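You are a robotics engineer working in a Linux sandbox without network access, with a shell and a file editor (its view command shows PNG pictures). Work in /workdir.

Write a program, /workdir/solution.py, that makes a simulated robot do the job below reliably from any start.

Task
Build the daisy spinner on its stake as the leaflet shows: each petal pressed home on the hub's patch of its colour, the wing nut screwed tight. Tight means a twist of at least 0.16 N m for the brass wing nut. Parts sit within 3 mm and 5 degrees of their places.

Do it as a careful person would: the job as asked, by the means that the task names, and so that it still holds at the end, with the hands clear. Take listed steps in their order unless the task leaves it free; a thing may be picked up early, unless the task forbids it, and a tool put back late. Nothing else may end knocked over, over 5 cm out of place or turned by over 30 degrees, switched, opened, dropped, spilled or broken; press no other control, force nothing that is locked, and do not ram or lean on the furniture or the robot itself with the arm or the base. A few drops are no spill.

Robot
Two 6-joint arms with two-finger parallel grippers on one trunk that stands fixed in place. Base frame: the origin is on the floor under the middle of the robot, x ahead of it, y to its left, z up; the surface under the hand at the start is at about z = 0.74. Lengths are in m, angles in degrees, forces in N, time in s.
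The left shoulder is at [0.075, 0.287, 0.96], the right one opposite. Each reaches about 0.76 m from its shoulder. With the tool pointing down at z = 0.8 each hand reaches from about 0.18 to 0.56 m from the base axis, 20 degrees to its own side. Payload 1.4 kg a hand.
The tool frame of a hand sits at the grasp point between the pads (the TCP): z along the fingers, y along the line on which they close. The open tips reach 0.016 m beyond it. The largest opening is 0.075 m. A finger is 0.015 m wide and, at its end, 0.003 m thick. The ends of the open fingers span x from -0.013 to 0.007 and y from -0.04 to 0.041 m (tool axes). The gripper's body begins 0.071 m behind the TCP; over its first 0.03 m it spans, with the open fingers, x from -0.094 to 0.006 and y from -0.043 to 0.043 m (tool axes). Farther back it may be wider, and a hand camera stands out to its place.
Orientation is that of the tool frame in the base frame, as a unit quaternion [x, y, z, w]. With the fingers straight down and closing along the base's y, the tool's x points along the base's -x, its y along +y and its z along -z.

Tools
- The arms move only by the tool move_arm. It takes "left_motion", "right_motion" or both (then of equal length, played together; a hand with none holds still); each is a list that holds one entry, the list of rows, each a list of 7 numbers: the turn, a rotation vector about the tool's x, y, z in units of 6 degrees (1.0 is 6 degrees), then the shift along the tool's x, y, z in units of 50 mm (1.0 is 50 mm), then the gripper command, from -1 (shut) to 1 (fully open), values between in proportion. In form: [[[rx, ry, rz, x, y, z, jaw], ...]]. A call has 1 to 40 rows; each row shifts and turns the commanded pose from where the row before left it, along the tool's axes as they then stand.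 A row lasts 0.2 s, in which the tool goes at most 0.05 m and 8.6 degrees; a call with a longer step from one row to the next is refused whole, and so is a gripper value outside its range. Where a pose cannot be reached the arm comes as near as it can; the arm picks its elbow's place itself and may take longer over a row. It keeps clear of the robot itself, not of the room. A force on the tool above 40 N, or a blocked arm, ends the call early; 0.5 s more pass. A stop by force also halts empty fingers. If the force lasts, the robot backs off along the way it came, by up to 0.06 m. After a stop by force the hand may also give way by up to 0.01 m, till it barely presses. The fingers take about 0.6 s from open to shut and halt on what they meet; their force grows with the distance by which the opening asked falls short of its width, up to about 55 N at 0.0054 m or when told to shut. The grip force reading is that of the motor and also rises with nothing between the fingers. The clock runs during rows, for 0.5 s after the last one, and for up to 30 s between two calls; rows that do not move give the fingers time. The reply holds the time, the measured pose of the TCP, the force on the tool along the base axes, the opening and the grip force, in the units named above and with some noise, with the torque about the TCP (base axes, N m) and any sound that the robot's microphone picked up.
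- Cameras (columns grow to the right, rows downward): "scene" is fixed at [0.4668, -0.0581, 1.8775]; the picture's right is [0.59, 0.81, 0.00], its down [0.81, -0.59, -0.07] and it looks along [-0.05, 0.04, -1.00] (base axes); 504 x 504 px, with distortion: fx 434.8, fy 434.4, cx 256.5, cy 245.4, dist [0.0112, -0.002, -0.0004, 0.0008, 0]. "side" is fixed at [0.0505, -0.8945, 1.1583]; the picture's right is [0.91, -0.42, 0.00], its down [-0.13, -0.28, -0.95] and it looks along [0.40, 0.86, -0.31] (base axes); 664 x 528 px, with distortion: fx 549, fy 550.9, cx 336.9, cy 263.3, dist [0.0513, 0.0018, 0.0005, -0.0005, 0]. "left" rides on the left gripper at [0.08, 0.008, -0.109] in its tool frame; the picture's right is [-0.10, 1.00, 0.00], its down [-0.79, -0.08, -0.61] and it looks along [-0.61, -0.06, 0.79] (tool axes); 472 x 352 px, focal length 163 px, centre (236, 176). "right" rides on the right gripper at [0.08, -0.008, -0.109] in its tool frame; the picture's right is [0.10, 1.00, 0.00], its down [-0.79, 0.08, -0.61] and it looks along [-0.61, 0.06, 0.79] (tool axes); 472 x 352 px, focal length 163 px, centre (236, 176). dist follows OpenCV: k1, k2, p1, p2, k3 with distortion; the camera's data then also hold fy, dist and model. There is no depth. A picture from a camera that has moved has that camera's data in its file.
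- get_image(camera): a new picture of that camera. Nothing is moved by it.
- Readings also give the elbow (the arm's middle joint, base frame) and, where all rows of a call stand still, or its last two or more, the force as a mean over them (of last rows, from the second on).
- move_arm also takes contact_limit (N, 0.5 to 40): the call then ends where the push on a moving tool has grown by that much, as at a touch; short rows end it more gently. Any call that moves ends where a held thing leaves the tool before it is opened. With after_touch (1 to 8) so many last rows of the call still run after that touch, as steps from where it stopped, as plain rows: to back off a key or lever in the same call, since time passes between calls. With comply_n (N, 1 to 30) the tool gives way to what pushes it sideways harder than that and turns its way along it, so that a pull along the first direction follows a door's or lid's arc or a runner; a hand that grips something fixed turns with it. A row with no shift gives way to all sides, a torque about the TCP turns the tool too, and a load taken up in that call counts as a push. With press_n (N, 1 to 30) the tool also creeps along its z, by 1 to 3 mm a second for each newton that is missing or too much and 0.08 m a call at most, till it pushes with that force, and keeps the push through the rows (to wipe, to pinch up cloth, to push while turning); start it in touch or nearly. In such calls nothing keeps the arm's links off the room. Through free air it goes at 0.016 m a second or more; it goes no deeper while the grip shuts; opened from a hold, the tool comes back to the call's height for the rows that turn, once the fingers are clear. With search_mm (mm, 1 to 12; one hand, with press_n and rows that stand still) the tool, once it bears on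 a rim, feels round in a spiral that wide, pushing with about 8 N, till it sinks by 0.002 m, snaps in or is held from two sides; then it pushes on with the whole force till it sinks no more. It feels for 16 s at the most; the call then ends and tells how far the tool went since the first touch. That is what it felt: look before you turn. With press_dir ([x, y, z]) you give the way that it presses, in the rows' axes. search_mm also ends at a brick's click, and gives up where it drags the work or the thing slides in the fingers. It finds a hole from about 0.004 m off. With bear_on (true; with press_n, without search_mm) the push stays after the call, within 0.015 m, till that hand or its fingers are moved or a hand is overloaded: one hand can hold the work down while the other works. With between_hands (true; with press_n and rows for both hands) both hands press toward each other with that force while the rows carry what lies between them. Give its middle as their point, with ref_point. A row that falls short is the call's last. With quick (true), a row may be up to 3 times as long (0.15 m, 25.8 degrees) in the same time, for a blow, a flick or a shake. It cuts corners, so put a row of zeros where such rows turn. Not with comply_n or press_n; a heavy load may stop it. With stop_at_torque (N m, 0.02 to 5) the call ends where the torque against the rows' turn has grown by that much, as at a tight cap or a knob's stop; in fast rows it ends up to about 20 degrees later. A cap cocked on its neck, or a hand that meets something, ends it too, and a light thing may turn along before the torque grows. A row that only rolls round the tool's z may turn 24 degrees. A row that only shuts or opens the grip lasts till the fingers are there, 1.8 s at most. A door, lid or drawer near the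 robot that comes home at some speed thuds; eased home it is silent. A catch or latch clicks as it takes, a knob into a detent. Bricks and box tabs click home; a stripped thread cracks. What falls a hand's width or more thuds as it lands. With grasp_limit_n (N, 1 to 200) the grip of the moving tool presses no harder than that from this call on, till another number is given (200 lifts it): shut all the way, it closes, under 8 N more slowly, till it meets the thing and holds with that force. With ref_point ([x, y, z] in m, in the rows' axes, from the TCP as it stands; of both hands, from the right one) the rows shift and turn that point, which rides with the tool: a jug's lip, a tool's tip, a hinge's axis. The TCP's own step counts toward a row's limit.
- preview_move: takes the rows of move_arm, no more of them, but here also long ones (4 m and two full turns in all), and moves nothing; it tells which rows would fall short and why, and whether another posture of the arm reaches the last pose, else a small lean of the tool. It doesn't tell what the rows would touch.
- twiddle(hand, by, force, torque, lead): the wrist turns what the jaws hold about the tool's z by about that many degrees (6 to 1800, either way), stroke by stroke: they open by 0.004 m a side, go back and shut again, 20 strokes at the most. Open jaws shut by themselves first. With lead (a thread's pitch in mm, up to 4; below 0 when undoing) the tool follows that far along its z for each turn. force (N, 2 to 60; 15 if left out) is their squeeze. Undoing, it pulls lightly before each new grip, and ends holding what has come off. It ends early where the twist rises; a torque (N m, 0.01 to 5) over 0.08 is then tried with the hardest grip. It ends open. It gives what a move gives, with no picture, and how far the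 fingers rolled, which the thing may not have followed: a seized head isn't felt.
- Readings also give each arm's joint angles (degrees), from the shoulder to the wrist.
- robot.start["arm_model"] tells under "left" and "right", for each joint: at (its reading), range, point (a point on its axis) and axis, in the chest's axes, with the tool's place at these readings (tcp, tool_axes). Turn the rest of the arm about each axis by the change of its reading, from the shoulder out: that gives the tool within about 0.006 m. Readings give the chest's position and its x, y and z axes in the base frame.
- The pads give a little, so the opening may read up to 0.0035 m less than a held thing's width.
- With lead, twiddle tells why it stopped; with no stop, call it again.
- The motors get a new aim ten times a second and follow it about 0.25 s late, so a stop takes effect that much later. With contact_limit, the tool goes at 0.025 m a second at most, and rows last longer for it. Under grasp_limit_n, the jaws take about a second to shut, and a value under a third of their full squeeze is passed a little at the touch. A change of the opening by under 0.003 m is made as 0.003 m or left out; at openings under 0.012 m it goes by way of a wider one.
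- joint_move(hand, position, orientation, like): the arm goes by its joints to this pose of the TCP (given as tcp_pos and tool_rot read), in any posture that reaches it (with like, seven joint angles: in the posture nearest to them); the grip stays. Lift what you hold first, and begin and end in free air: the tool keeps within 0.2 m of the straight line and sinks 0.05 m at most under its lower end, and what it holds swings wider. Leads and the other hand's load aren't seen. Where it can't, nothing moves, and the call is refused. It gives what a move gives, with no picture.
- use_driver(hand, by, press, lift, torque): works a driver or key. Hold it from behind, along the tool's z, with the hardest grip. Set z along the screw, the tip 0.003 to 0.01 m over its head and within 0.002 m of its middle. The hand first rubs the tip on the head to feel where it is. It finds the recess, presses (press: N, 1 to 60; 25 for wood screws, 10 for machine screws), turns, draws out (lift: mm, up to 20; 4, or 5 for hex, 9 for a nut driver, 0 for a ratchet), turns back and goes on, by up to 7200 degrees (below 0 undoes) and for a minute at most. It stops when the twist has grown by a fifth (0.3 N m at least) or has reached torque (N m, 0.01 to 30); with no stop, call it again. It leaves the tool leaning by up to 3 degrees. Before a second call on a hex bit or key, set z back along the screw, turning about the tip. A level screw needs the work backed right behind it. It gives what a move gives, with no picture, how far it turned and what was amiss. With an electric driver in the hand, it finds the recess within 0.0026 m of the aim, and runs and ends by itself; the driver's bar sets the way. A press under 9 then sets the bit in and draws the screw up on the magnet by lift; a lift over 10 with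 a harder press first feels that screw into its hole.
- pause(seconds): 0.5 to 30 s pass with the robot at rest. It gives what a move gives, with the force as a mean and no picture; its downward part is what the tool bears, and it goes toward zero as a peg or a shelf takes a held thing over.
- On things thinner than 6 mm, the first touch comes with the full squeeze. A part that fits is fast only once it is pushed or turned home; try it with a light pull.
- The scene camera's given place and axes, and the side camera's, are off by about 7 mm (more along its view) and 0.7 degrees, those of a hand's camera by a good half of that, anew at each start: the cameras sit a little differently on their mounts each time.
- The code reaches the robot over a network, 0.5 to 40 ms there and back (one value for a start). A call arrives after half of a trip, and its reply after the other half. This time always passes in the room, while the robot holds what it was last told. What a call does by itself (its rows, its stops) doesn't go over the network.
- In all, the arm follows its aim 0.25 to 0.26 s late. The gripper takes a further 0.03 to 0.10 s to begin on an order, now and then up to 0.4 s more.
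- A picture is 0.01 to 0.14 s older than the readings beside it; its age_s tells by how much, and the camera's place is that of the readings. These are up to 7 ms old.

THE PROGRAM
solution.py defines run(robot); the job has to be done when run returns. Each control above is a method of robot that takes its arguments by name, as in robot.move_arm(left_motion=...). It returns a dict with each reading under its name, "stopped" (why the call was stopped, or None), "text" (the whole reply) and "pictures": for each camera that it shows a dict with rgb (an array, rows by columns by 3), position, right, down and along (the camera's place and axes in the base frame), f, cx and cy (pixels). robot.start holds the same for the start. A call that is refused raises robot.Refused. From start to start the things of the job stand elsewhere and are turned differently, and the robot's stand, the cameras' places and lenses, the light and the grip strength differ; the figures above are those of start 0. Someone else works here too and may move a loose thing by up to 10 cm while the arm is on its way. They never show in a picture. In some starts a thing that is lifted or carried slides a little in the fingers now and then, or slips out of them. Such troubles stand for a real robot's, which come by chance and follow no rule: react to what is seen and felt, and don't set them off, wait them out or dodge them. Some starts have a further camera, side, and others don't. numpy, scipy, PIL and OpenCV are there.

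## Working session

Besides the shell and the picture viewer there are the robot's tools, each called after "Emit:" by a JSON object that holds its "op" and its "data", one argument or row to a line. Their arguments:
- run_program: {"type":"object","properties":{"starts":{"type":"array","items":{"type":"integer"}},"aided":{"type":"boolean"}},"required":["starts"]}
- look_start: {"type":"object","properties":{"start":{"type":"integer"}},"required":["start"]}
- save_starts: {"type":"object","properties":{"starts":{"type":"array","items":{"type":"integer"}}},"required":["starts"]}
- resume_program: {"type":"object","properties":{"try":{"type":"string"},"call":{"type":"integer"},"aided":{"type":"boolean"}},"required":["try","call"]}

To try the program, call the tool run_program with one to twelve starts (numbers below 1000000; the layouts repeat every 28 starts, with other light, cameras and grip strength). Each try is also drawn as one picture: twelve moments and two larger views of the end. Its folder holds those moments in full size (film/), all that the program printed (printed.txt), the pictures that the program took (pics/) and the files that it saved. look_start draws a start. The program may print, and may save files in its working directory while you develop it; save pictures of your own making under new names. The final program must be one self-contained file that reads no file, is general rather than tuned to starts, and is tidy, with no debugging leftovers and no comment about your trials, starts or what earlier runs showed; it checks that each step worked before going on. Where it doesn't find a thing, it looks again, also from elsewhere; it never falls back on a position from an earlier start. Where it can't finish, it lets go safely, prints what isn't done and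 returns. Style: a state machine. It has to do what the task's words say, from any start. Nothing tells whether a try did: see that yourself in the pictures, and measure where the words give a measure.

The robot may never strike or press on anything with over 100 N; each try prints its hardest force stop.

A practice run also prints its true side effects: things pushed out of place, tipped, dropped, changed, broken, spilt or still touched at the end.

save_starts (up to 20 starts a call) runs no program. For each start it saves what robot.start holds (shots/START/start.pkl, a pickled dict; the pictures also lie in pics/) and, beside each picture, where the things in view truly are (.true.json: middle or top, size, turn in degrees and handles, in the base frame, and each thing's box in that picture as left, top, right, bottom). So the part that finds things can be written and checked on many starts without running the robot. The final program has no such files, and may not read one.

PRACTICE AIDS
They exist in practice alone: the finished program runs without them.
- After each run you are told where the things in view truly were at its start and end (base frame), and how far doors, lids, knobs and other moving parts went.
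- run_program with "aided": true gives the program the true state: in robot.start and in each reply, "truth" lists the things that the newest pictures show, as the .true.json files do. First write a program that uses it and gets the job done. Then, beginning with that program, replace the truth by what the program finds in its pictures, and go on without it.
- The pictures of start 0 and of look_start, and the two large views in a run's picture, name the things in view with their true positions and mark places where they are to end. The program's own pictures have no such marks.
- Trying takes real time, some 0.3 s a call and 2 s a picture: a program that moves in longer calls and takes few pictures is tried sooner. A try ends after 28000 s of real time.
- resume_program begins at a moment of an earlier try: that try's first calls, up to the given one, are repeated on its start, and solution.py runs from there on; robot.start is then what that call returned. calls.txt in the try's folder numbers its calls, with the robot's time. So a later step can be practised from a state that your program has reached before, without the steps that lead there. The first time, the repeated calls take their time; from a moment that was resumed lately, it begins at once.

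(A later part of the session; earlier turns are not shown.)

```bash
cd /workdir; cat src/g_plan.py
```

```text
# ------------------------------------------------------------ room to move

CELL, CORNER, CELLS = 0.002, np.array([-0.1, -0.8]), np.array([550, 800])
# For each grade of room, the clearance (mm) of fingers and load to the side and below, and that of the palm.
GRADES = ((0, 0, 4), (2, 0.5, 8), (4, 1, 14), (14, 16, 22))
TIGHT, FAIR, AMPLE, PASSING = range(4)
HOVER = 0.05
# The hand camera's place in the tool's frame, and the way in which it has a clear view.
EYE, SIGHT = np.array([0.08, 0, -0.109]), np.array([-0.25, 0, 0.968])
CELL_PLACES = CORNER + CELL * (np.moveaxis(np.indices(CELLS), 0, 2) + 0.5)


def top_view(shape, T):
    """The height of a shape's top over the cells of the map (0 beside it), and the cells that this tile takes."""
    def span(corners):
        cells = (apply(T, corners)[:, :2] - CORNER) / CELL
        return np.clip([cells.min(0) - 1, cells.max(0) + 2], 0, CELLS).astype(int)

    first, last = span(shape.hull)
    tile = np.zeros(last - first, np.float32)
    for planes, corners in zip(shape.pieces, shape.corners):
        (i0, j0), (i1, j1) = span(corners)
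        normals = planes[:, :3] @ T[:3, :3].T
        heights = planes[:, 3] + normals @ T[:3, 3] + 0.7 * MM - CELL_PLACES[i0:i1, j0:j1] @ normals[:, :2].T
        heights /= normals[:, 2] + 1e-9
        up = normals[:, 2] + 1e-9 > 0
        top, bottom = heights[..., up].min(2), heights[..., ~up].max(2)
        part = tile[i0 - first[0]:i1 - first[0], j0 - first[1]:j1 - first[1]]
        np.maximum(part, np.where(top >= bottom, top, 0), out=part)
    return tile, np.s_[first[0]:last[0], first[1]:last[1]]


@functools.lru_cache(64)
def tile_of(name, place):
    return top_view(SHAPES[name], np.frombuffer(place).reshape(4, 4))


@functools.lru_cache(None)
def cloud_of(name):
    return SHAPES[name].cloud(5)


@functools.lru_cache(None)
def hand_clouds(*openings):
    """Points on the fingers, which move between these openings (mm), and on the palm."""
    stretches = [(opening, np.s_[:2], 3.5) for opening in set(openings)]
    stretches += [(opening, np.s_[1:4], 7) for opening in set(openings)] + [(max(openings), np.s_[3:], 11)]
    fingers = [Shape().loft(*finger_sections(side, opening * MM)[levels]).done().cloud(spacing)
               for opening, levels, spacing in stretches for side in (-1, 1)]
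    return np.vstack(fingers), palm_shape(max(openings) * MM).cloud(16)


class Relief:
    """The heights of the table and the things on it, each also widened by some margins."""

    def __init__(self, places, fence=None, floor=TABLE):
        heights = np.full(CELLS, floor, np.float32)
        if fence is not None:
            heights[fence] += 0.025
        for name, T in places.items():
            tile, cells = tile_of(name, T.tobytes())
            np.maximum(heights[cells], tile, out=heights[cells])
        self.widened = {0: heights}
        for step in range(1, 12):
            heights = cv2.dilate(heights, cv2.getStructuringElement(cv2.MORPH_CROSS if step % 2 == 0 else cv2.MORPH_RECT, (3, 3)))
            if any(2 * step in (grade[0], grade[2]) for grade in GRADES):
                self.widened[2 * step] = heights

    def dips(self, points):
        """How deep each point lies under the relief."""
        i, j = np.clip(((points[:, :2] - CORNER) / CELL).astype(int), 0, CELLS - 1).T
        return self.widened[0][i, j] - points[:, 2]

    def depths(self, poses, points, margins):
        """How deep the points dip into the relief at each pose, for each (side, below) margin in mm."""
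        depths = np.empty((len(poses), len(margins)))
        for first in range(0, len(poses), 200):
            T = poses[first:first + 200].astype(np.float32)
            x, y, z = np.moveaxis(T[:, :3, :3] @ points.T.astype(np.float32) + T[:, :3, 3:], 1, 0)
            i, j = (np.clip(((v - np.float32(CORNER[k])) / np.float32(CELL)).astype(np.int32), 0, CELLS[k] - 1)
                    for k, v in enumerate((x, y)))
            cells = i * np.int32(CELLS[1]) + j
            for k, (side, below) in enumerate(margins):
                depths[first:first + 200, k] = (self.widened[side].ravel()[cells] - z).max(1) + below * MM
        return depths

    def lack(self, poses, openings, grades, load=None):
        """How much room the hand lacks at each pose for each grade; below 0 it has that room."""
        fingers, palm = hand_clouds(*(round(opening / MM) for opening in openings))
        fingers = fingers if load is None else np.vstack([fingers, load])
        return np.maximum(self.depths(poses, fingers, [GRADES[g][:2] for g in grades]),
                          self.depths(poses, palm, [GRADES[g][2:] * 2 for g in grades]))


ROBOT_ALONE = Relief({'robot': np.eye(4)}, floor=0.0)


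def covers(upper, lower, places):
    """Whether one thing lies or hangs over another."""
    (a, a_cells), (b, b_cells) = (tile_of(name, places[name].tobytes()) for name in (upper, lower))
    shared = [(max(p.start, q.start), min(p.stop, q.stop)) for p, q in zip(a_cells, b_cells)]
    if any(start >= stop for start, stop in shared):
        return False
    a, b = (tile[tuple(slice(start - c.start, stop - c.start) for (start, stop), c in zip(shared, cells))]
            for tile, cells in ((a, a_cells), (b, b_cells)))
    both = (a > 0) & (b > 0)
    return bool(both.sum() > 12 and np.mean(a[both] - b[both]) > 0)


def strain(arm, poses):
    """What it costs to reach poses and to hover over them: nothing with room in all joints, endless out of reach."""
    least = np.minimum(arm.room(arm.solve(poses)), arm.room(arm.solve(shift(z=HOVER) @ poses)) + 2 * DEG) / DEG
    return np.where(least > 3, 4 * np.exp((3 - least) / 3.5), np.inf)


def effort(arm, relief, poses, openings):
    """What it costs to bring the hand to each of these poses from above."""
    costs = strain(arm, poses)
    near = np.isfinite(costs)
    short = relief.lack(poses[near], openings, (TIGHT, FAIR, AMPLE)) > 0
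    costs[near] += np.where(short[:, 0], np.inf, 3.0 * short[:, 1] + short[:, 2])
    # The robot keeps the hand off its own body by the readings, not by where the hand truly is.
    near = np.isfinite(costs) & (poses[:, 0, 3] + np.minimum(0, poses[:, 0, :3] @ EYE) < 0.25)
    as_read = np.array([forward(arm.side, q) for q in arm.solve(poses[near])]).reshape(-1, 4, 4)
    costs[near] += np.where(ROBOT_ALONE.lack(as_read, openings, (FAIR,))[:, 0] > 0, np.inf, 0)
    return costs


def raised(side, q, up, back):
    """The joints with the tool higher and nearer to the turret, and the wrist bent as before."""
    q = q.copy()
    goal = forward(side, q)[:3, 3] + (-back * math.cos(q[0]), -back * math.sin(q[0]), up)
    for _ in range(4):
        T = forward(side, q)
        J = T[:3, :3] @ jacobian(side, q)[3:, 1:3]
        q[1:3] += np.linalg.solve(J.T @ J + 1e-4 * np.eye(2), J.T @ (goal - T[:3, 3]))
        q[1:3] = np.clip(q[1:3], LOW[1:3] + 3 * DEG, HIGH[1:3] - 3 * DEG)
    return q


def ways(arm, relief, goal, load=None):
    """Ways from where the arm stands to a posture that touch nothing, the shortest and roomiest first."""
    start, found = arm.joints, []
    lifts = ((0, 0), (0.03, 0), (0.07, 0.01), (0.12, 0.04), (0.06, -0.05), (0.18, 0))
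    for first, second in [(a, b) for a in lifts for b in lifts if a == b or (0, 0) in (a, b)]:
        stops = [start, raised(arm.side, start, *first), raised(arm.side, goal, *second), goal]
        way = [q for a, b in zip(stops, stops[1:]) if abs(a - b).max() > 1e-3 for q in arm.arc(b, a)] or [goal]
        steps = np.array([start] + way)
        samples = np.vstack([steps[:-1] + s * np.diff(steps, axis=0) for s in (0.25, 0.5, 0.75, 1)])
        lack = relief.lack(np.array([arm.true_pose(q, 0) for q in samples]), (arm.width, arm.opening), (TIGHT, PASSING), load)
        ends = relief.lack(np.array([arm.pose, arm.true_pose(goal, 0)]), (arm.width, arm.opening), (TIGHT, PASSING), load)
        if lack[:, 0].max() <= max(0, ends[0, 0]):
            found.append((len(way) + 60 * np.maximum(lack[:, 1], 0).sum() + 1500 * max(0, lack[:, 1].max() - max(0, *ends[:, 1])), way))
            if lack[:, 1].max() <= 0 and first == second:
                break
    return [way for _, way in sorted(found, key=lambda option: option[0])]


# ------------------------------------------------------- grips and regrips

def tool_pose(yaw, pitch, tips=(0, 0, 0)):
    """The tool's pose with its fingertips at a point. With no yaw and a positive pitch they lean ahead, along x."""
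    return pose(rot(Z * yaw) @ rot(-Y * pitch) @ np.diag([-1.0, 1, -1]), tips) @ shift(-0.7 * MM, 0, -TIP)


def outward(arm, point):
    """The heading from the arm's turret to a point."""
    return heading(point - TURRET * (1, SIDES[arm.side], 1))


def leaning(arm, point, lean, yaw, pitch=0, roll=0):
    """The tool's axes, turned by some degrees from upright and then leant so that the fingers point away from the turret."""
    return (rot(Z * outward(arm, point)) @ rot(-Y * lean * DEG) @ rot(Z * yaw * DEG) @ rot(X * roll * DEG)
            @ tool_pose(0, pitch * DEG)[:3, :3])


@dataclass
class Grip:
    """A way to hold a part: the tool's pose in the part's frame, and the opening (m) before and after shutting."""
    pose: np.ndarray
    opening: float
    width: float
    force: float
    cost: float
    for_building: bool = False
    on_table: bool = False

    @property
    def release(self):
        return min(self.opening - 0.001, self.width + 0.0085)


PETAL_AT_REST = -13 * DEG
BAR = np.array([0.011, 0, 0.00575])


@functools.lru_cache(None)
def grips_for(name):
    grips = []

    def add(T, opening, width, *rest, **flags):
        fingers, palm = (SHAPES[name].distance(apply(T, cloud)).min() for cloud in hand_clouds(opening))
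        if fingers > 1 * MM and palm > 5 * MM:
            grips.append(Grip(T, opening * MM, width * MM, *rest, **flags))

    def tool(yaw, pitch, *tips):
        return tool_pose(yaw * DEG, pitch * DEG, np.array(tips) * MM)

    if name == 'nut':
        for yaw in (90, 270):
            for pitch in range(-130, 131, 10):
                lean = min(abs(abs(pitch) - 90), 45) * DEG
                add(tool(yaw, pitch, 0, 0, 17) @ shift(z=(7 - 5.3 * math.sin(lean)) / math.cos(lean) * MM), 58, 45.2, 20, 0.5)
        for yaw in (0, 180):
            for pitch in (-27, -15, 0, 12, 24, 36):
                add(tool(yaw, pitch, 0, 0, 4 + abs(pitch) / 24), 31, 16.5, 30, (pitch / 25) ** 2, pitch > -20)
                for side in (0, 180):
                    behind = 5 * math.tan((22 - pitch) * DEG) * math.cos(yaw * DEG)
                    add(turn(Z, side * DEG) @ turn(X, -90 * DEG) @ tool(yaw, pitch, -behind, -9, -4.5), 38, 15, 20, 4 + (pitch / 25) ** 2)
    elif name in PATCHES:
        for yaw in (0, 180):
            for pitch in (-25, -12, 0, 12, 24, 36, 44, 50):
                for x, opening, cost in ((1, 28, 0), (1, 22, 1.5), (13, 28, 0.3), (24, 28, 0.5), (24, 22, 2), (11, 42, 1)):
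                    add(tool(yaw, pitch, x, 0, 5 + abs(pitch) / 46), opening, 13.3, 200, cost + (pitch / 35) ** 2, x == 1 and -20 < pitch < 40)
                for x in (76, 86):
                    flat = inv(set_down(name, turn(X, PETAL_AT_REST))) @ shift(z=TABLE)
                    add(flat @ tool(yaw, pitch, x, 1.6, 1 + 6 * abs(math.sin(pitch * DEG))), 60, 45, 12, 9 + (pitch / 35) ** 2, on_table=True)
    else:
        for yaw in range(0, 360, 30):
            for pitch in (-25, -15, 0, 14, 28, 40, 48):
                if name == 'hub':
                    add(tool(yaw, pitch, 0, 0, 16 + abs(pitch) / 40), 31, 23, 30, (pitch / 30) ** 2 + (0.5 if yaw % 60 else 0), -20 < pitch < 45)
                else:
                    for opening, cost in ((70, 0), (64, 1.5)):
                        add(tool(yaw, pitch, 0, 0, 4 + abs(pitch) / 40), opening, 53.5, 30, cost + (pitch / 35) ** 2, -20 < pitch < 45)
    return grips


def kind_of(name):
    return 'petal' if name in PATCHES else name


def set_down(name, T):
    """A pose raised or lowered till the thing stands on the table."""
    return shift(z=TABLE - apply(T, SHAPES[name].hull)[:, 2].min()) @ T


def at_rest(name, T):
    """The pose of a thing that lies on the bare table about as it does at T."""
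    if name == 'nut' and T[2, 2] < 0.7:
        R = frame(T[:3, 2] * (1, 1, 0), T[:3, 0])[:3, :3]
    else:
        R = rot(Z * heading(T[:3, 0])) @ rot(X * (PETAL_AT_REST if name in PATCHES else 0))
    middle = SHAPES[name].middle
    return set_down(name, pose(R, apply(T, middle) - R @ middle))


@functools.lru_cache(None)
def rests_for(name):
    """How a part can rest on the table, about the origin, and from which poses it settles into that (with a cost)."""
    def resting(axis, *angles):
        poses = [set_down(name, turn(axis, angle * DEG) @ shift(-SHAPES[name].middle[0])) for angle, _ in angles]
        return poses[0], [(T, cost) for T, (_, cost) in zip(poses, angles)]

    if name == 'nut':
        return [resting(X, (0, 0), (10, 0.5), (-10, 0.5), (19, 1.5), (-19, 1.5), (27, 3), (-27, 3)), resting(X, (90, 1))]
    return [resting(X, (-13, 0), (0, 0.3)) if name in PATCHES else resting(X, (0, 0))]


def about(point, R):
    return shift(*point) @ pose(R) @ shift(*-point)


def stances(name, T, relief, skews=(0,)):
    """The poses into which the shutting fingers can turn a part that lies at T, with a cost and whether that is sure."""
    if name == 'nut' and abs(T[2, 2]) < 0.7:
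        return [(frame(T[:3, 2] * (1, 1, 0), np.cross(Z, T[:3, 2]) * np.sign(T[2, 1] + 1e-9), T[:3, 3]), 0.0, True)]
    if name not in PATCHES:
        return [(T, 0.0, True)]
    roll, options = math.atan2(T[2, 1], T[2, 2]) / DEG, []
    for skew in skews:
        swept = np.array([about(apply(T, BAR), rot(Z * part * skew * DEG)) @ T for part in (0, 0.33, 0.67, 1)])
        depths = relief.depths(swept, cloud_of(name), ((0, 0),))[:, 0]
        if depths.max() > max(0, depths[0]) + 2 * MM:
            continue
        most = 14 if skew else 21
        for to in sorted({np.clip(roll, -most, most), -most, -7, 0, 11, most}, key=lambda to: abs(to - roll)):
            rise = max(0.0, 0.0137 * abs(math.sin(to * DEG)) - 0.004)
            options.append((shift(z=rise) @ swept[-1] @ about(BAR, rot(X * (to - roll) * DEG)),
                            min(abs(to - roll), 40) / 13 + (to / 16) ** 2 + abs(skew) / 10, abs(to - roll) < 25 and not skew))
    return options


def repeats(arm, poses, failed):
    """What it costs to try poses of the tool that are like some that failed."""
    apart = [np.linalg.norm((poses - tool)[..., :3, :] * (1, 1, 1, 15), axis=(-2, -1)) for who, tool in failed if who is arm]
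    return sum((8 * np.exp(-distance / 0.4) for distance in apart), np.zeros(poses.shape[:-2]))


REGRIP = 6.0
PUSHES = np.arange(0, 0.095, 0.01)
# The lean and the yaw (degrees) with which the shut fingers may push.
SLANTS = [(lean, yaw) for lean in (-25, -12, 0, 15, 30, 42, 52, 58) for yaw in (0, -45, 45, -90, 90)]
ROUGH_TILTS = np.radians([(0, 0, 0), (-45, 0, 0), (-25, 0, 0), (-13, 0, 0), (25, 0, 0), (48, 0, 0), (0, 15, 0), (0, -15, 0)])


def shoves(name, T):
    """The points at which a part may be pushed, the directions, and how each of them moves it step by step.

    A petal that is pushed at its bar swings about the place where its blade rests.
    """
    if name in PATCHES:
        pivot, aside = apply(T, 0.08 * X), unit(np.cross(Z, T[:3, 0]))
        options = [(apply(T, (x, 0, 0.006)), -sense * aside, [about(pivot, rot(Z * sense * length / 0.07)) for length in PUSHES])
                   for x in (0, 0.014, 0.026) for sense in (1, -1)]
    else:
        options = [(apply(T, 0.009 * Z), direction, [shift(*length * direction) for length in PUSHES]) for direction in ring(1, 0)]
    return [np.array(column) for column in zip(*options)]


class Route:
    """The cheapest way to bring a part to one of its goals, if need be by setting it down to take it anew."""

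    def __init__(self, name, arms, places, off_table=None, goals=(), goal_places=None, failed=()):
        self.name, self.arms, self.grips, self.failed = name, arms, grips_for(name), failed
        self.places, self.off_table, self.goals = places, off_table, goals
        self.relief, self.goal_relief = Relief(places), goal_places and Relief(goal_places)
        self.rests = None

    def efforts(self, arm, relief, poses, grips, letting_go=False):
        """The cost of each grip on the part at each pose."""
        costs = np.empty((len(poses), len(grips)))
        for opening, width in {(grip.opening, grip.width) for grip in grips}:
            k = [i for i, grip in enumerate(grips) if (grip.opening, grip.width) == (opening, width)]
            tools = np.asarray(poses)[:, None] @ np.array([grips[i].pose for i in k])
            openings = (grips[k[0]].release, width) if letting_go else (opening, width + 0.004)
            costs[:, k] = effort(arm, relief, tools.reshape(-1, 4, 4), openings).reshape(len(poses), -1)
            costs[:, k] += repeats(arm, tools, self.failed)
        return costs

    def building(self, arm, grips):
        """The cost of building the part in with each grip, at each goal."""
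        costs = self.efforts(arm, self.goal_relief, [T for T, _ in self.goals], grips, letting_go=True)
        return costs + np.array([[cost] for _, cost in self.goals]) + [0 if grip.for_building else np.inf for grip in grips]

    def find_rests(self):
        """Finds the free places to set the part down, and the cost of going on from each."""
        if self.rests is not None:
            return
        self.spot_relief = Relief({**self.places, 'rotor': self.places['stake']}, self.off_table)
        rests, drops, spots = [], [], free_spots(self.spot_relief)
        for rest, options in rests_for(self.name):
            frames = np.array([pose(rot(Z * yaw * DEG), (x, y, 0)) for x, y in spots for yaw in range(0, 360, 30)])
            crowded = self.spot_relief.depths(shift(z=0.002) @ frames @ rest, cloud_of(self.name), ((8, 0), (14, 0))) > 0
            for place, near in zip(frames[~crowded[:, 0]], crowded[~crowded[:, 0], 1]):
                drops += [(place @ T, cost + near, len(rests)) for T, cost in options]
                rests.append(place @ rest)
        if not rests:
            raise Setback(f'there is no free place to set down the {self.name}')
        self.rests = np.array(rests)
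        self.drops, self.drop_costs, self.drop_rests = (np.array(column) for column in zip(*drops))
        self.puts = {arm: self.efforts(arm, self.spot_relief, self.drops, self.grips) + self.drop_costs[:, None] for arm in self.arms}
        first = np.unique(self.drop_rests, return_index=True)[1]
        takes = {arm: self.puts[arm][first] + [grip.cost for grip in self.grips] for arm in self.arms}
        builds = {arm: self.building(arm, self.grips).min(0) for arm in self.arms}
        self.values = np.full(len(rests), np.inf)
        for _ in range(3):
            onward = {arm: np.minimum(builds[arm], self.relaying(arm)) for arm in self.arms}
            self.values = np.min([(takes[arm] + onward[arm]).min(1) for arm in self.arms], axis=0)
        self.values = np.minimum(self.values, 10 * REGRIP)

    def relaying(self, arm):
        """The cost of going on with each grip by way of setting the part down."""
        return REGRIP + (self.puts[arm] + self.values[self.drop_rests, None]).min(0)

    def takes(self, T, options):
        """The cost of taking a part that lies at T, for each arm, each of its stances and each grip."""
        poses = np.array([stance for stance, _, _ in options])
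        costs = np.array([self.efforts(arm, self.relief, poses, self.grips) for arm in self.arms])
        costs += np.array([[cost] for _, cost, _ in options]) + [grip.cost for grip in self.grips]
        if self.name in PATCHES:
            own, lies_flat = Relief({self.name: T}), gap(T, at_rest(self.name, T))[1] < 3 * DEG
            for k, grip in enumerate(self.grips):
                fingers = hand_clouds(round(grip.opening / MM))[0]
                costs[:, own.depths(poses @ grip.pose, fingers, ((0, 0),))[:, 0] > 0, k] = np.inf
                if grip.on_table:
                    costs[:, [not lies_flat or gap(stance, T)[1] > 1 * DEG for stance in poses], k] = np.inf
        return costs

    def can_take(self, T):
        return bool(np.isfinite(self.takes(T, stances(self.name, T, self.relief))).any())

    def best_take(self, T, aside):
        """The cost of the whole route, and the arm, grip and stance with which to take the part."""
        best = (np.inf, None, None, None)
        for skews in [(0,), (20, -20, 38, -38)][:1 + (self.name in PATCHES)]:
            options = stances(self.name, T, self.relief, skews)
            if best[0] < 2.5 * REGRIP or not options:
                break
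            takes = self.takes(T, options)
            onward = np.array([self.building(arm, self.grips).min(0) for arm in self.arms])[:, None]
            onward = onward + [[0 if sure and not aside else np.inf] for _, _, sure in options]
            if np.isfinite(takes).any() and (takes + onward).min() > takes.min() + REGRIP:
                self.find_rests()
                onward = np.minimum(onward, [[self.relaying(arm)] for arm in self.arms])
            costs = takes + onward
            arm, stance, grip = np.unravel_index(costs.argmin(), costs.shape)
            if costs.min() < best[0]:
                best = (float(costs.min()), self.arms[arm], self.grips[grip], options[stance][0])
        return best

    def pushers(self, arm, T, points, directions, moves):
        """The poses of the shut fingers for each shove, each slant of the hand and each step, and the slants' costs."""
        fingers = hand_clouds(0)[0]
        tools = np.array([pose(leaning(arm, points[0], *slant)) @ shift(z=-TIP) for slant in SLANTS])
        tools[:, 2, 3] += [TABLE + 0.002 - apply(tool, fingers)[:, 2].min() for tool in tools]
        backs = np.array([[shift(*(point - back * direction)[:2]) for back in np.arange(0.075, 0, -0.003)]
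                          for point, direction in zip(points, directions)])
        poses = backs[:, None] @ tools[:, None]
        touching = Relief({self.name: T}).depths(poses.reshape(-1, 4, 4), fingers[fingers[:, 2] > -0.04], ((4, 0),)) > 0
        last = np.maximum(touching.reshape(poses.shape[:3]).argmax(2) - 1, 0)
        poses = np.take_along_axis(poses, last[..., None, None, None], 2).repeat(len(PUSHES), 2)
        poses[..., :3, 3] += (np.einsum('ksij,kj->ksi', moves[..., :3, :3], points) + moves[..., :3, 3] - points[:, None])[:, None]
        return poses, np.where(last > 0, [(lean / 45) ** 2 + abs(yaw) / 180 for lean, yaw in SLANTS], np.inf)

    def awkwardness(self, poses):
        """How far some poses of the part lie out of the band in which the arms work well."""
        farness = np.min([arm.distance(poses[..., :3, 3]) for arm in self.arms], 0)
        return np.maximum(0, farness - 0.55) + np.maximum(0, 0.27 - poses[..., 0, 3])

    def best_push(self, T):
        """The cost of pushing the part to where it is better to take, the arm, its poses, and how the part is moved."""
        points, directions, moves = shoves(self.name, T)
        fenced, best = Relief(self.places, self.off_table), (np.inf, None, None, None)
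        dips = fenced.depths((moves @ T).reshape(-1, 4, 4), cloud_of(self.name), ((0, -2.5), (8, -2.5))).reshape(*moves.shape[:2], 2)
        caught = np.maximum.accumulate(dips[..., 0] > np.maximum(0, dips[0, 0, 0] + 0.0025 - PUSHES / 5), 1)
        values = np.where(caught, np.inf, 25 * PUSHES + 0.4 * np.cumsum(dips[..., 1] > 0, 1))
        values[:, :2] = values[:, 4::2] = np.inf
        free = np.isfinite(values)
        if not free.any():
            return best
        ends = moves[free] @ at_rest(self.name, T)
        takes = [(self.efforts(arm, self.relief, ends, self.grips) + [grip.cost for grip in self.grips]).min(1) for arm in self.arms]
        nearer = np.where(self.awkwardness(ends) < self.awkwardness(T) - 0.01, 12 + 100 * self.awkwardness(ends), np.inf)
        values[free] += np.min([*takes, nearer], 0)
        for arm in self.arms:
            poses, costs = self.pushers(arm, T, points, directions, moves)
            efforts = effort(arm, self.relief, poses.reshape(-1, 4, 4), (0,)).reshape(poses.shape[:3])
            costs = (costs + repeats(arm, poses[:, :, 0], self.failed))[..., None] + values[:, None] + np.maximum.accumulate(efforts, 2)
            shove, slant, step = np.unravel_index(costs.argmin(), costs.shape)
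            if costs.min() < best[0]:
                best = (float(costs.min()), arm, poses[shove, slant, :step + 1], moves[shove, step])
        return best

    def rough_drops(self):
        """Slanted and raised poses from which the part falls into each rest: the poses, their costs and their rests."""
        middle = SHAPES[self.name].middle
        drops = [(shift(z=lift) @ set_down(self.name, rest @ about(middle, rot(tilt))),
                  3 + np.linalg.norm(tilt) / (15 * DEG) + lift / 0.004, k)
                 for k, rest in enumerate(self.rests) for tilt in ROUGH_TILTS for lift in (0, 0.006)]
        return (np.array(column) for column in zip(*drops))

    def best_put(self, arm, grip, aside):
        """The pose to bring the held part to and, unless it is built in there, the pose that it will come to rest in."""
        def relay(drops, costs, rests):
            costs = costs + self.efforts(arm, self.spot_relief, drops, [grip])[:, 0]
            k = (costs + self.values[rests]).argmin()
            return REGRIP + costs[k] + self.values[rests[k]], drops[k], self.rests[rests[k]]

        goals = np.array([T for T, _ in self.goals])
        builds = self.building(arm, [grip])[:, 0] + (np.inf if aside else 0)
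        options = [(builds.min(), goals[builds.argmin()], None)]
        if builds.min() > REGRIP:
            self.find_rests()
            options.append(relay(self.drops, self.drop_costs, self.drop_rests))
            if min(option[0] for option in options) > self.values.min() + 3 * REGRIP:
                options.append(relay(*self.rough_drops()))
        cost, drop, rest = min(options, key=lambda option: option[0])
        if not np.isfinite(cost):
            raise Setback(f'the {self.name} cannot be put anywhere with this grip')
        return drop, rest


def free_spots(relief, count=48):
    """Well spread places on the table with the most room around them."""
    x, y = np.moveaxis(CELL_PLACES, 2, 0)
    bare = (relief.widened[0] <= TABLE + 1e-4) & (x > 0.19)
    around = np.minimum(cv2.distanceTransform(bare.astype(np.uint8), cv2.DIST_L2, 5) * CELL, 0.05)
    merit = np.where((around > 0.024) & (x < 0.62) & (abs(y) < 0.52), around - 0.15 * np.hypot(x - 0.36, y), -np.inf)
    spots = []
    while len(spots) < count and np.isfinite(merit.max()):
        k = np.unravel_index(merit.argmax(), merit.shape)
        spots.append((x[k], y[k]))
        merit[np.hypot(x - x[k], y - y[k]) < 0.04] = -np.inf
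    return spots
```

```bash
cd /workdir; cat src/h_scene.py src/i_body.py
```

```text
# --------------------------------------------------------- what lies where

RACKS = ('first rack', 'second rack')
STAND = 'stake in its cradle'
LOOSE = ('hub', *PATCHES, *RACKS, 'centre', 'nut')
GRID_STEP = 0.005
GRID = np.stack(np.meshgrid(np.arange(0.12, 0.82, GRID_STEP), np.arange(-0.62, 0.62, GRID_STEP), TABLE + 0.012,
                            indexing='ij'), 3)[:, :, 0]
# The point of each thing around which its colours are densest, the width of that spot (mm), and those colours.
SPOTS = {STAND: ((-90, 0, 15), 30, ('green', 'pine')), 'hub': ((0, 0, 12), 22, ('white',)),
         'centre': ((0, 0, 12), 14, ('brown',)), 'nut': ((0, 0, 11), 8, ('brass',)),
         **dict.fromkeys(RACKS, ((0, 0, 7), 35, ('wood',))), **{colour: ((72, 0, 7), 14, (colour,)) for colour in PATCHES}}
SEEN, WELL_SEEN = 0.4, 0.62


def flat(x, y, yaw):
    return pose(rot(Z * yaw), (x, y, 0))


def spot_of(name, T):
    return apply(T, np.array(SPOTS[name][0]) * MM)


def postures(name, spot):
    """The ways in which a thing may lie with its coloured spot over a point of the table."""
    if name == 'nut':
        lies = [(90, range(0, 360, 15)), (0, range(0, 180, 15))]
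    elif name in PATCHES:
        lies = [(roll, range(0, 360, 12)) for roll in (-13, -60, 30)]
    elif name in RACKS:
        lies = [(0, np.sign(spot[1]) * np.arange(9, 172, 9))]
    else:
        lies = [(0, {'centre': [0], 'hub': range(0, 360, 15), STAND: range(-88, 89, 4)}[name])]
    poses = []
    for roll, yaws in lies:
        T = set_down(name, turn(X, roll * DEG))
        poses += [flat(*spot[:2], yaw * DEG) @ shift(*-spot_of(name, T)[:2]) @ T for yaw in yaws]
    return poses


def distinct(guesses, count):
    """The best of some scored poses, leaving out those that are close to a better one."""
    kept = []
    for _, T in sorted(guesses, key=lambda guess: -guess[0]):
        if len(kept) < count and all(gap(T, other)[0] > 0.02 or gap(T, other)[1] > 35 * DEG for other in kept):
            kept.append(T)
    return kept


class Scene:
    """Where the things are. The frame is the base's, as far as the cradle's first sighting tells."""

    def __init__(self):
        self.places, self.off_table = {'robot': np.eye(4)}, np.ones(CELLS, bool)

    def without(self, *names):
        return {name: T for name, T in self.places.items() if name not in names}

    def shapes(self, *without):
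        return [(SHAPES[name], T) for name, T in self.without(*without).items()]

    def near(self, name, point, within):
        """The other things that come this near to a point."""
        return [other for other, T in self.without(name, 'robot').items()
                if np.linalg.norm(apply(T, SHAPES[other].middle) - point) < within + SHAPES[other].radius]

    def fronts(self, name, T):
        """The things that could hide a part of a thing."""
        others = self.near(name, apply(T, SHAPES[name].middle), SHAPES[name].radius + 0.03)
        others = [other for other in others if other not in RACKS and (name != STAND or other not in ('stake', 'cradle'))]
        return [(SHAPES[other], self.places[other]) for other in ['robot', *others]]

    def masks(self, name):
        """The things that could hide a thing or pass for it, short of those that it may lie on."""
        kinds = {'robot', 'leaflet', 'hub'} | (set() if name == STAND else {'stake'})
        if name in ('centre', 'nut'):
            kinds |= {*PATCHES, *RACKS, 'centre'} | ({'cradle'} if name == 'nut' else set())
        elif name in RACKS:
            kinds |= {*PATCHES, *RACKS}
        return [(SHAPES[other], T) for other, T in self.without(name).items() if other in kinds]

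    def colour_spots(self, name, pictures, count):
        """The places on the table where some pictures show most of a thing's colours."""
        _, width, paints = SPOTS[name]
        width *= MM / GRID_STEP
        sums, seen = [0] * len(paints), 0
        for picture in pictures:
            covered = cv2.dilate(silhouette(picture, picture.outlines(self.masks(name)), (0, 0), picture.size), np.ones((3, 3)))
            pixels = picture.project(GRID.reshape(-1, 3)).reshape(*GRID.shape[:2], 2)
            inside = ((pixels > 0) & (pixels < picture.size - 1)).all(2)
            weight = inside * (sample(covered, pixels, cv2.INTER_NEAREST) == 0) * picture.detail(GRID) ** 2
            sums = [total + weight * sample(picture.share(paint), pixels) for total, paint in zip(sums, paints)]
            seen = seen + weight
        density = np.prod([cv2.GaussianBlur(total / (seen + 1e-9), (0, 0), width) for total in sums], axis=0)
        peaks = np.flatnonzero((density == ndimage.maximum_filter(density, 2 * int(1.5 * width) + 1))
                               & (density > 0.02 ** len(paints)))
        return GRID.reshape(-1, 3)[peaks[np.argsort(-density.flat[peaks])][:count]]

    def witnesses(self, points, pictures, count):
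        """The pictures that show some points best."""
        merits = [picture.shows(points, self.shapes(*LOOSE, 'stake', 'cradle')).mean() ** 2 * picture.detail(points).mean()
                  for picture in pictures]
        return [pictures[k] for k in np.argsort(merits)[::-1][:count] if merits[k] > 0]

    def raised(self, name, T, eye):
        """A pose moved toward the eye till the thing no longer dips into a rack."""
        relief = Relief({other: self.places[other] for other in RACKS if other in self.places and name not in RACKS})
        sight = eye - apply(T, SHAPES[name].middle)
        return shift(*sight / sight[2] * max(0.0, np.quantile(relief.dips(apply(T, cloud_of(name))), 0.85))) @ T

    def likeness(self, name, T, pictures):
        """How well some pictures bear out a pose, and the largest part of the outline that one of them could show."""
        scores, parts = np.array([likeness(SHAPES[name], T, picture, self.fronts(name, T)) for picture in pictures]).T
        return float(scores @ parts / (parts.sum() + 0.05)), float(parts.max())

    def on_table(self, name, T):
        """Whether a thing that was measured at T rests on the table alone."""
        rest, middle = at_rest(name, T), SHAPES[name].middle
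        racks = Relief({rack: self.places[rack] for rack in RACKS if rack in self.places})
        return (apply(T, middle)[2] - apply(rest, middle)[2] < 0.009 and gap(T, rest)[1] < 14 * DEG
                and np.mean(racks.dips(apply(rest, cloud_of(name))) > 0.002) < 0.05)

    def refine(self, name, T, picture):
        """Fits a thing to a picture, taking it to lie on the table where it seems to."""
        shape, fronts, reaches = SHAPES[name], self.fronts(name, T), COARSE[1:] + FINE
        about, close = shift(*shape.middle), picture.detail(apply(T, shape.middle)) > 450
        if name not in (*RACKS, STAND):
            T = fit(shape, T, [picture], leeway(12, 12, 12, 8 if close else 1, about @ pose(T[:3, :3].T)), reaches, fronts)[0]
            rest, reaches = at_rest(name, T), FINE
            if not self.on_table(name, T):
                return T
            T = shift(z=(apply(T, shape.middle) - apply(rest, shape.middle))[2]) @ rest
        tilt, height = {STAND: (0.05, 0.2), **dict.fromkeys(RACKS, (0.3, 1.5))}.get(name, (3, 1))
        return fit(shape, T, [picture], leeway(tilt, 10, 20, height, about @ pose(T[:3, :3].T)), reaches, fronts)[0]

    def find(self, name, pictures, spots):
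        """The best score and pose of a thing whose coloured spot is near one of some points."""
        guesses = []
        for spot in spots:
            for picture in self.witnesses(ring(SHAPES[name].radius / 2, 0, 6) + spot, pictures, 1):
                found = search(SHAPES[name], postures(name, spot), picture, max(0.025, 2 * MM * SPOTS[name][1]), self.masks(name))
                guesses += [(score + (rank == 0), self.raised(name, T, picture.pose[:3, 3])) for rank, (score, T) in enumerate(found[:6])]
        return max((self.weigh(name, T, pictures) for T in distinct(guesses, 3 + len(spots))), key=lambda option: option[0], default=(0.0, None))

    def weigh(self, name, guess, pictures):
        """The score of a guess and its pose, once it is fitted to each of the pictures that show it best."""
        T, total, scores, parts = guess, 1e-9, [0.0], [0.05]
        for picture in self.witnesses(apply(guess, SHAPES[name].hull[::5]), pictures, 3):
            fitted = self.refine(name, T, picture)
            score, part = likeness(SHAPES[name], fitted, picture, self.fronts(name, fitted))
            scores.append(score)
            parts.append(part)
            total += part * score ** 4
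            T = between(T, fitted, part * score ** 4 / total)
        score = np.average(scores, weights=parts) * min(1, max(parts) / 0.4)
        if name != STAND and 'stake' in self.places:
            score *= 1 - np.mean(SHAPES['stake'].distance(apply(inv(self.places['stake']) @ T, cloud_of(name))) < 0.004)
        return float(score), T

    def in_view(self, name, pictures):
        """Whether a thing's last place is well in view."""
        T = self.places[name]
        points = apply(T, SHAPES[name].hull[::5])
        return any(picture.shows(points, self.fronts(name, T)).mean() > 0.6 and picture.detail(points).mean() > 300
                   for picture in pictures)

    def update(self, name, pictures, thorough=False):
        """Finds a thing in some pictures, at its last place or else anywhere; forgets it if it has gone."""
        options = [(0.0, None)]
        if name in self.places:
            T = self.places[name]
            for picture in self.witnesses(apply(T, SHAPES[name].hull[::5]), pictures, 1):
                options += [self.weigh(name, moved, pictures)
                            for _, moved in search(SHAPES[name], [T], picture, 0.02, self.masks(name))]
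            if thorough or options[-1][0] < WELL_SEEN:
                options.append(self.find(name, pictures, [spot_of(name, T)]))
        if max(score for score, _ in options) < WELL_SEEN:
            options.append(self.find(name, pictures, self.colour_spots(name, pictures, 3)))
        score, T = max(options, key=lambda option: option[0])
        if score >= SEEN:
            self.places[name] = at_rest(name, T) if name in RACKS or self.on_table(name, T) else T
        else:
            self.places.pop(name, None)
        return score

    def find_stand(self, pictures):
        """Finds the stake in its cradle and the leaflet behind it."""
        score, T = self.find(STAND, pictures, self.colour_spots(STAND, pictures, 3))
        if score >= SEEN:
            self.places['stake'] = self.places['cradle'] = T
            shape, T = SHAPES['leaflet'], T @ shift(0.17)
            for radius in (0.2, 0.05):
                guesses = [T @ turn(Z, yaw * DEG) for yaw in range(-9, 10, 3)]
                T = (search(shape, guesses, pictures[0], radius, self.masks('leaflet')) or [(0, T)])[0][1]
            self.places['leaflet'] = fit(shape, T, pictures, leeway(0.05, 5, 30, 0.2), COARSE)[0]
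        return score

    def find_table(self, picture):
        """Notes the cells of the map that show the bare table top or a known thing on it."""
        known = silhouette(picture, picture.outlines(self.shapes('robot', 'leaflet')), (0, 0), picture.size)
        bare = cv2.morphologyEx((picture.share('table') > 0.5).astype(np.uint8), cv2.MORPH_OPEN, np.ones((5, 5)))
        top = cv2.morphologyEx(bare | cv2.dilate(known, np.ones((5, 5))), cv2.MORPH_CLOSE, np.ones((7, 7)))
        pieces = ndimage.label(top)[0]
        top = np.pad(pieces == np.bincount(pieces[pieces > 0]).argmax(), 1).astype(np.uint8)
        pixels = picture.project(np.column_stack([CELL_PLACES.reshape(-1, 2), np.full(CELLS.prod(), TABLE)]))
        self.off_table &= sample(cv2.erode(top, np.ones((7, 7))), pixels.reshape(*CELLS, 2) + 1, cv2.INTER_NEAREST) == 0

    def survey(self, names, pictures):
        """Finds those things anew that are missing or should be in view."""
        for name in names:
            if name not in self.places or self.in_view(name, pictures):
                self.update(name, pictures)

    def bare(self, points, picture, fronts):
        """Whether nothing unknown lies on these points of the table; else notes that something does."""
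        points = points[picture.shows(points, self.shapes() + fronts)]
        covered = points[sample(picture.share('vivid'), picture.project(points)[None])[0] > 0.5] if len(points) else []
        if len(covered) > 10:
            self.places['something'] = shift(*covered.mean(0))
        return len(covered) <= 10
# ------------------------------------------------- both arms in the room

# The hand's yaw, pitch and roll (degrees), and the camera's distance, for the views from which an arm learns its errors.
LESSONS = ((0, 10, 0, 0.28), (70, 0, 0, 0.24), (-70, 0, 0, 0.24), (0, 30, 0, 0.22),
           (90, -10, -25, 0.23), (-90, -10, 25, 0.23), (30, 20, 0, 0.21))


def gaze(R, point, distance):
    """The tool's pose with these axes at which its camera has a clear view of a point."""
    return pose(R, point - R @ (EYE + distance * SIGHT))


def parking_place(arm):
    k = SIDES[arm.side]
    return pose(tool_pose(k * 60 * DEG, 0)[:3, :3], (0.2, k * 0.55, 0.97))


class Body:
    """The two arms, of which one works while the other is parked, and the part that the working one holds."""

    def __init__(self, robot, scene):
        self.robot, self.scene = robot, scene
        self.arms = [Arm(robot, side) for side in SIDES]
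        self.arm = None
        self.part, self.held = None, None

    def relief(self, *without):
        return Relief(self.scene.without(self.part, *without))

    def load(self):
        return None if self.part is None else apply(self.held, cloud_of(self.part))

    def rise(self, height=HOVER):
        """Lifts the hand straight up as far as it reaches, or else draws it up and back."""
        arm = self.arm
        for part in (1, 0.7, 0.4):
            goal = shift(z=part * height) @ arm.pose
            if arm.reaches(goal, -1):
                return arm.move(goal, 0.06)
        arm.follow(arm.arc(raised(arm.side, arm.joints, 0.6 * height, 0.002)), free=False)

    def get_clear(self):
        """Lifts the hand till there is room all round it and its load."""
        for _ in range(3):
            if self.relief().lack(self.arm.pose[None], (self.arm.width,), (PASSING,), self.load())[0, 0] > 0:
                self.rise(0.035)

    def swing(self, goal):
        """Takes the working arm to a posture by a way that touches nothing."""
        if self.arm.room(goal) < -1 * DEG:
            raise Setback(f'the {self.arm.side} arm cannot take that posture')
        for _ in range(2):
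            for way in ways(self.arm, self.relief(), goal, self.load())[:4]:
                if self.arm.allowed(way):
                    return self.arm.follow(way)
            self.get_clear()
            self.arm.grip(self.arm.opening)
        raise Setback(f'there is no free way for the {self.arm.side} arm')

    def go(self, T):
        self.swing(self.arm.solve(T))

    def stow(self, arm):
        """Lets the robot find the way to an arm's parking place, from high over the table."""
        T = parking_place(arm)
        arm.take(self.robot.joint_move(hand=arm.side, position=T[:3, 3].tolist(),
                                       orientation=Rotation.from_matrix(T[:3, :3]).as_quat().tolist()))
        arm.command = T

    def park(self):
        if self.arm is not None:
            self.swing(inverse(self.arm.side, parking_place(self.arm)))
        self.arm = None

    def use(self, arm):
        """Makes an arm the working one."""
        if self.arm is not arm:
            self.park()
        self.arm = arm

    def overview(self):
        """The fixed camera's picture."""
        data = self.robot.get_image(camera='scene')['pictures']['scene']
        return Picture(data, camera_pose(data))

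    def views(self, points, distances, count, without=()):
        """Pictures of some points on the table, from directions well apart."""
        arm, middle = self.arm, points.mean(0)
        options = [(gaze(leaning(arm, middle, lean, yaw), middle, distance), 20 * distance)
                   for distance in distances for lean in (-15, 0, 15, 30, 45, 58) for yaw in range(-90, 91, 30)]
        poses, costs = (np.array(column) for column in zip(*options))
        free = arm.reaches(poses, 6) & (self.relief().lack(poses, (arm.width, arm.opening), (PASSING,))[:, 0] < 0)
        poses, costs = poses[free], costs[free]
        eyes = (poses @ arm.mount)[:, :3, 3]
        for shape, T in self.scene.shapes('robot', *without):
            if np.linalg.norm(apply(T, shape.middle) - middle) < shape.radius + 0.1:
                costs += [5 * shape.hides(eye, apply(inv(T), points)).mean() for eye in apply(inv(T), eyes)]
        sights = unit(eyes - middle)
        costs += 2 * (1 - sights[:, 2])
        pictures = []
        for _ in range(count + 4):
            if len(pictures) == count or not np.isfinite(costs).any():
                break
            k = (costs + 0.25 * abs(arm.solve(poses) - arm.joints).max(1)).argmin()
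            costs[k] = np.inf
            try:
                self.go(poses[k])
            except Setback:
                continue
            pictures.append(arm.look())
            costs += 4 * np.maximum(0, 1 - np.arccos(np.clip(sights @ sights[k], -1, 1)) / (45 * DEG))
        return pictures

    def calibrate(self):
        """Learns the working arm's errors from views of the cradle, and returns these views."""
        arm, cradle = self.arm, self.scene.places['cradle']
        point, pictures = apply(cradle, (-0.04, 0, 0.02)), []
        for *angles, distance in LESSONS:
            for lean in (0, 10, 20, 30):
                try:
                    self.go(gaze(leaning(arm, point, lean, *angles), point, distance))
                    break
                except Setback:
                    continue
            picture = arm.look()
            pictures.append(picture)
            options = []
            for _, T in search(SHAPES[STAND], [cradle @ turn(Z, yaw * DEG) for yaw in (-8, -4, 0, 4, 8)], picture,
                               0.06 if len(arm.sightings) < 3 else 0.02)[:2]:
                T = fit(SHAPES[STAND], T, [picture], leeway(4, 4, 15, 15), COARSE)[0]
                T, firmness = fit(SHAPES['cradle'], T, [picture], leeway(4, 4, 15, 15), FINE, [(SHAPES['stake'], T)])
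                options.append((likeness(SHAPES['cradle'], T, picture, [(SHAPES['stake'], T)])[0], T, firmness))
            score, T, firmness = max(options, key=lambda option: option[0], default=(0, None, None))
            if score > 0.5:
                arm.learn(picture, T, firmness, cradle)
        if len(arm.sightings) < 4:
            raise Setback(f'the {arm.side} camera did not see the cradle well enough')
        arm.table_colour = np.median([picture.table_colour for picture in pictures], axis=0)
        for picture in pictures:
            picture.pose = arm.true_pose(picture.joints, picture.slack) @ arm.mount
        return pictures
```

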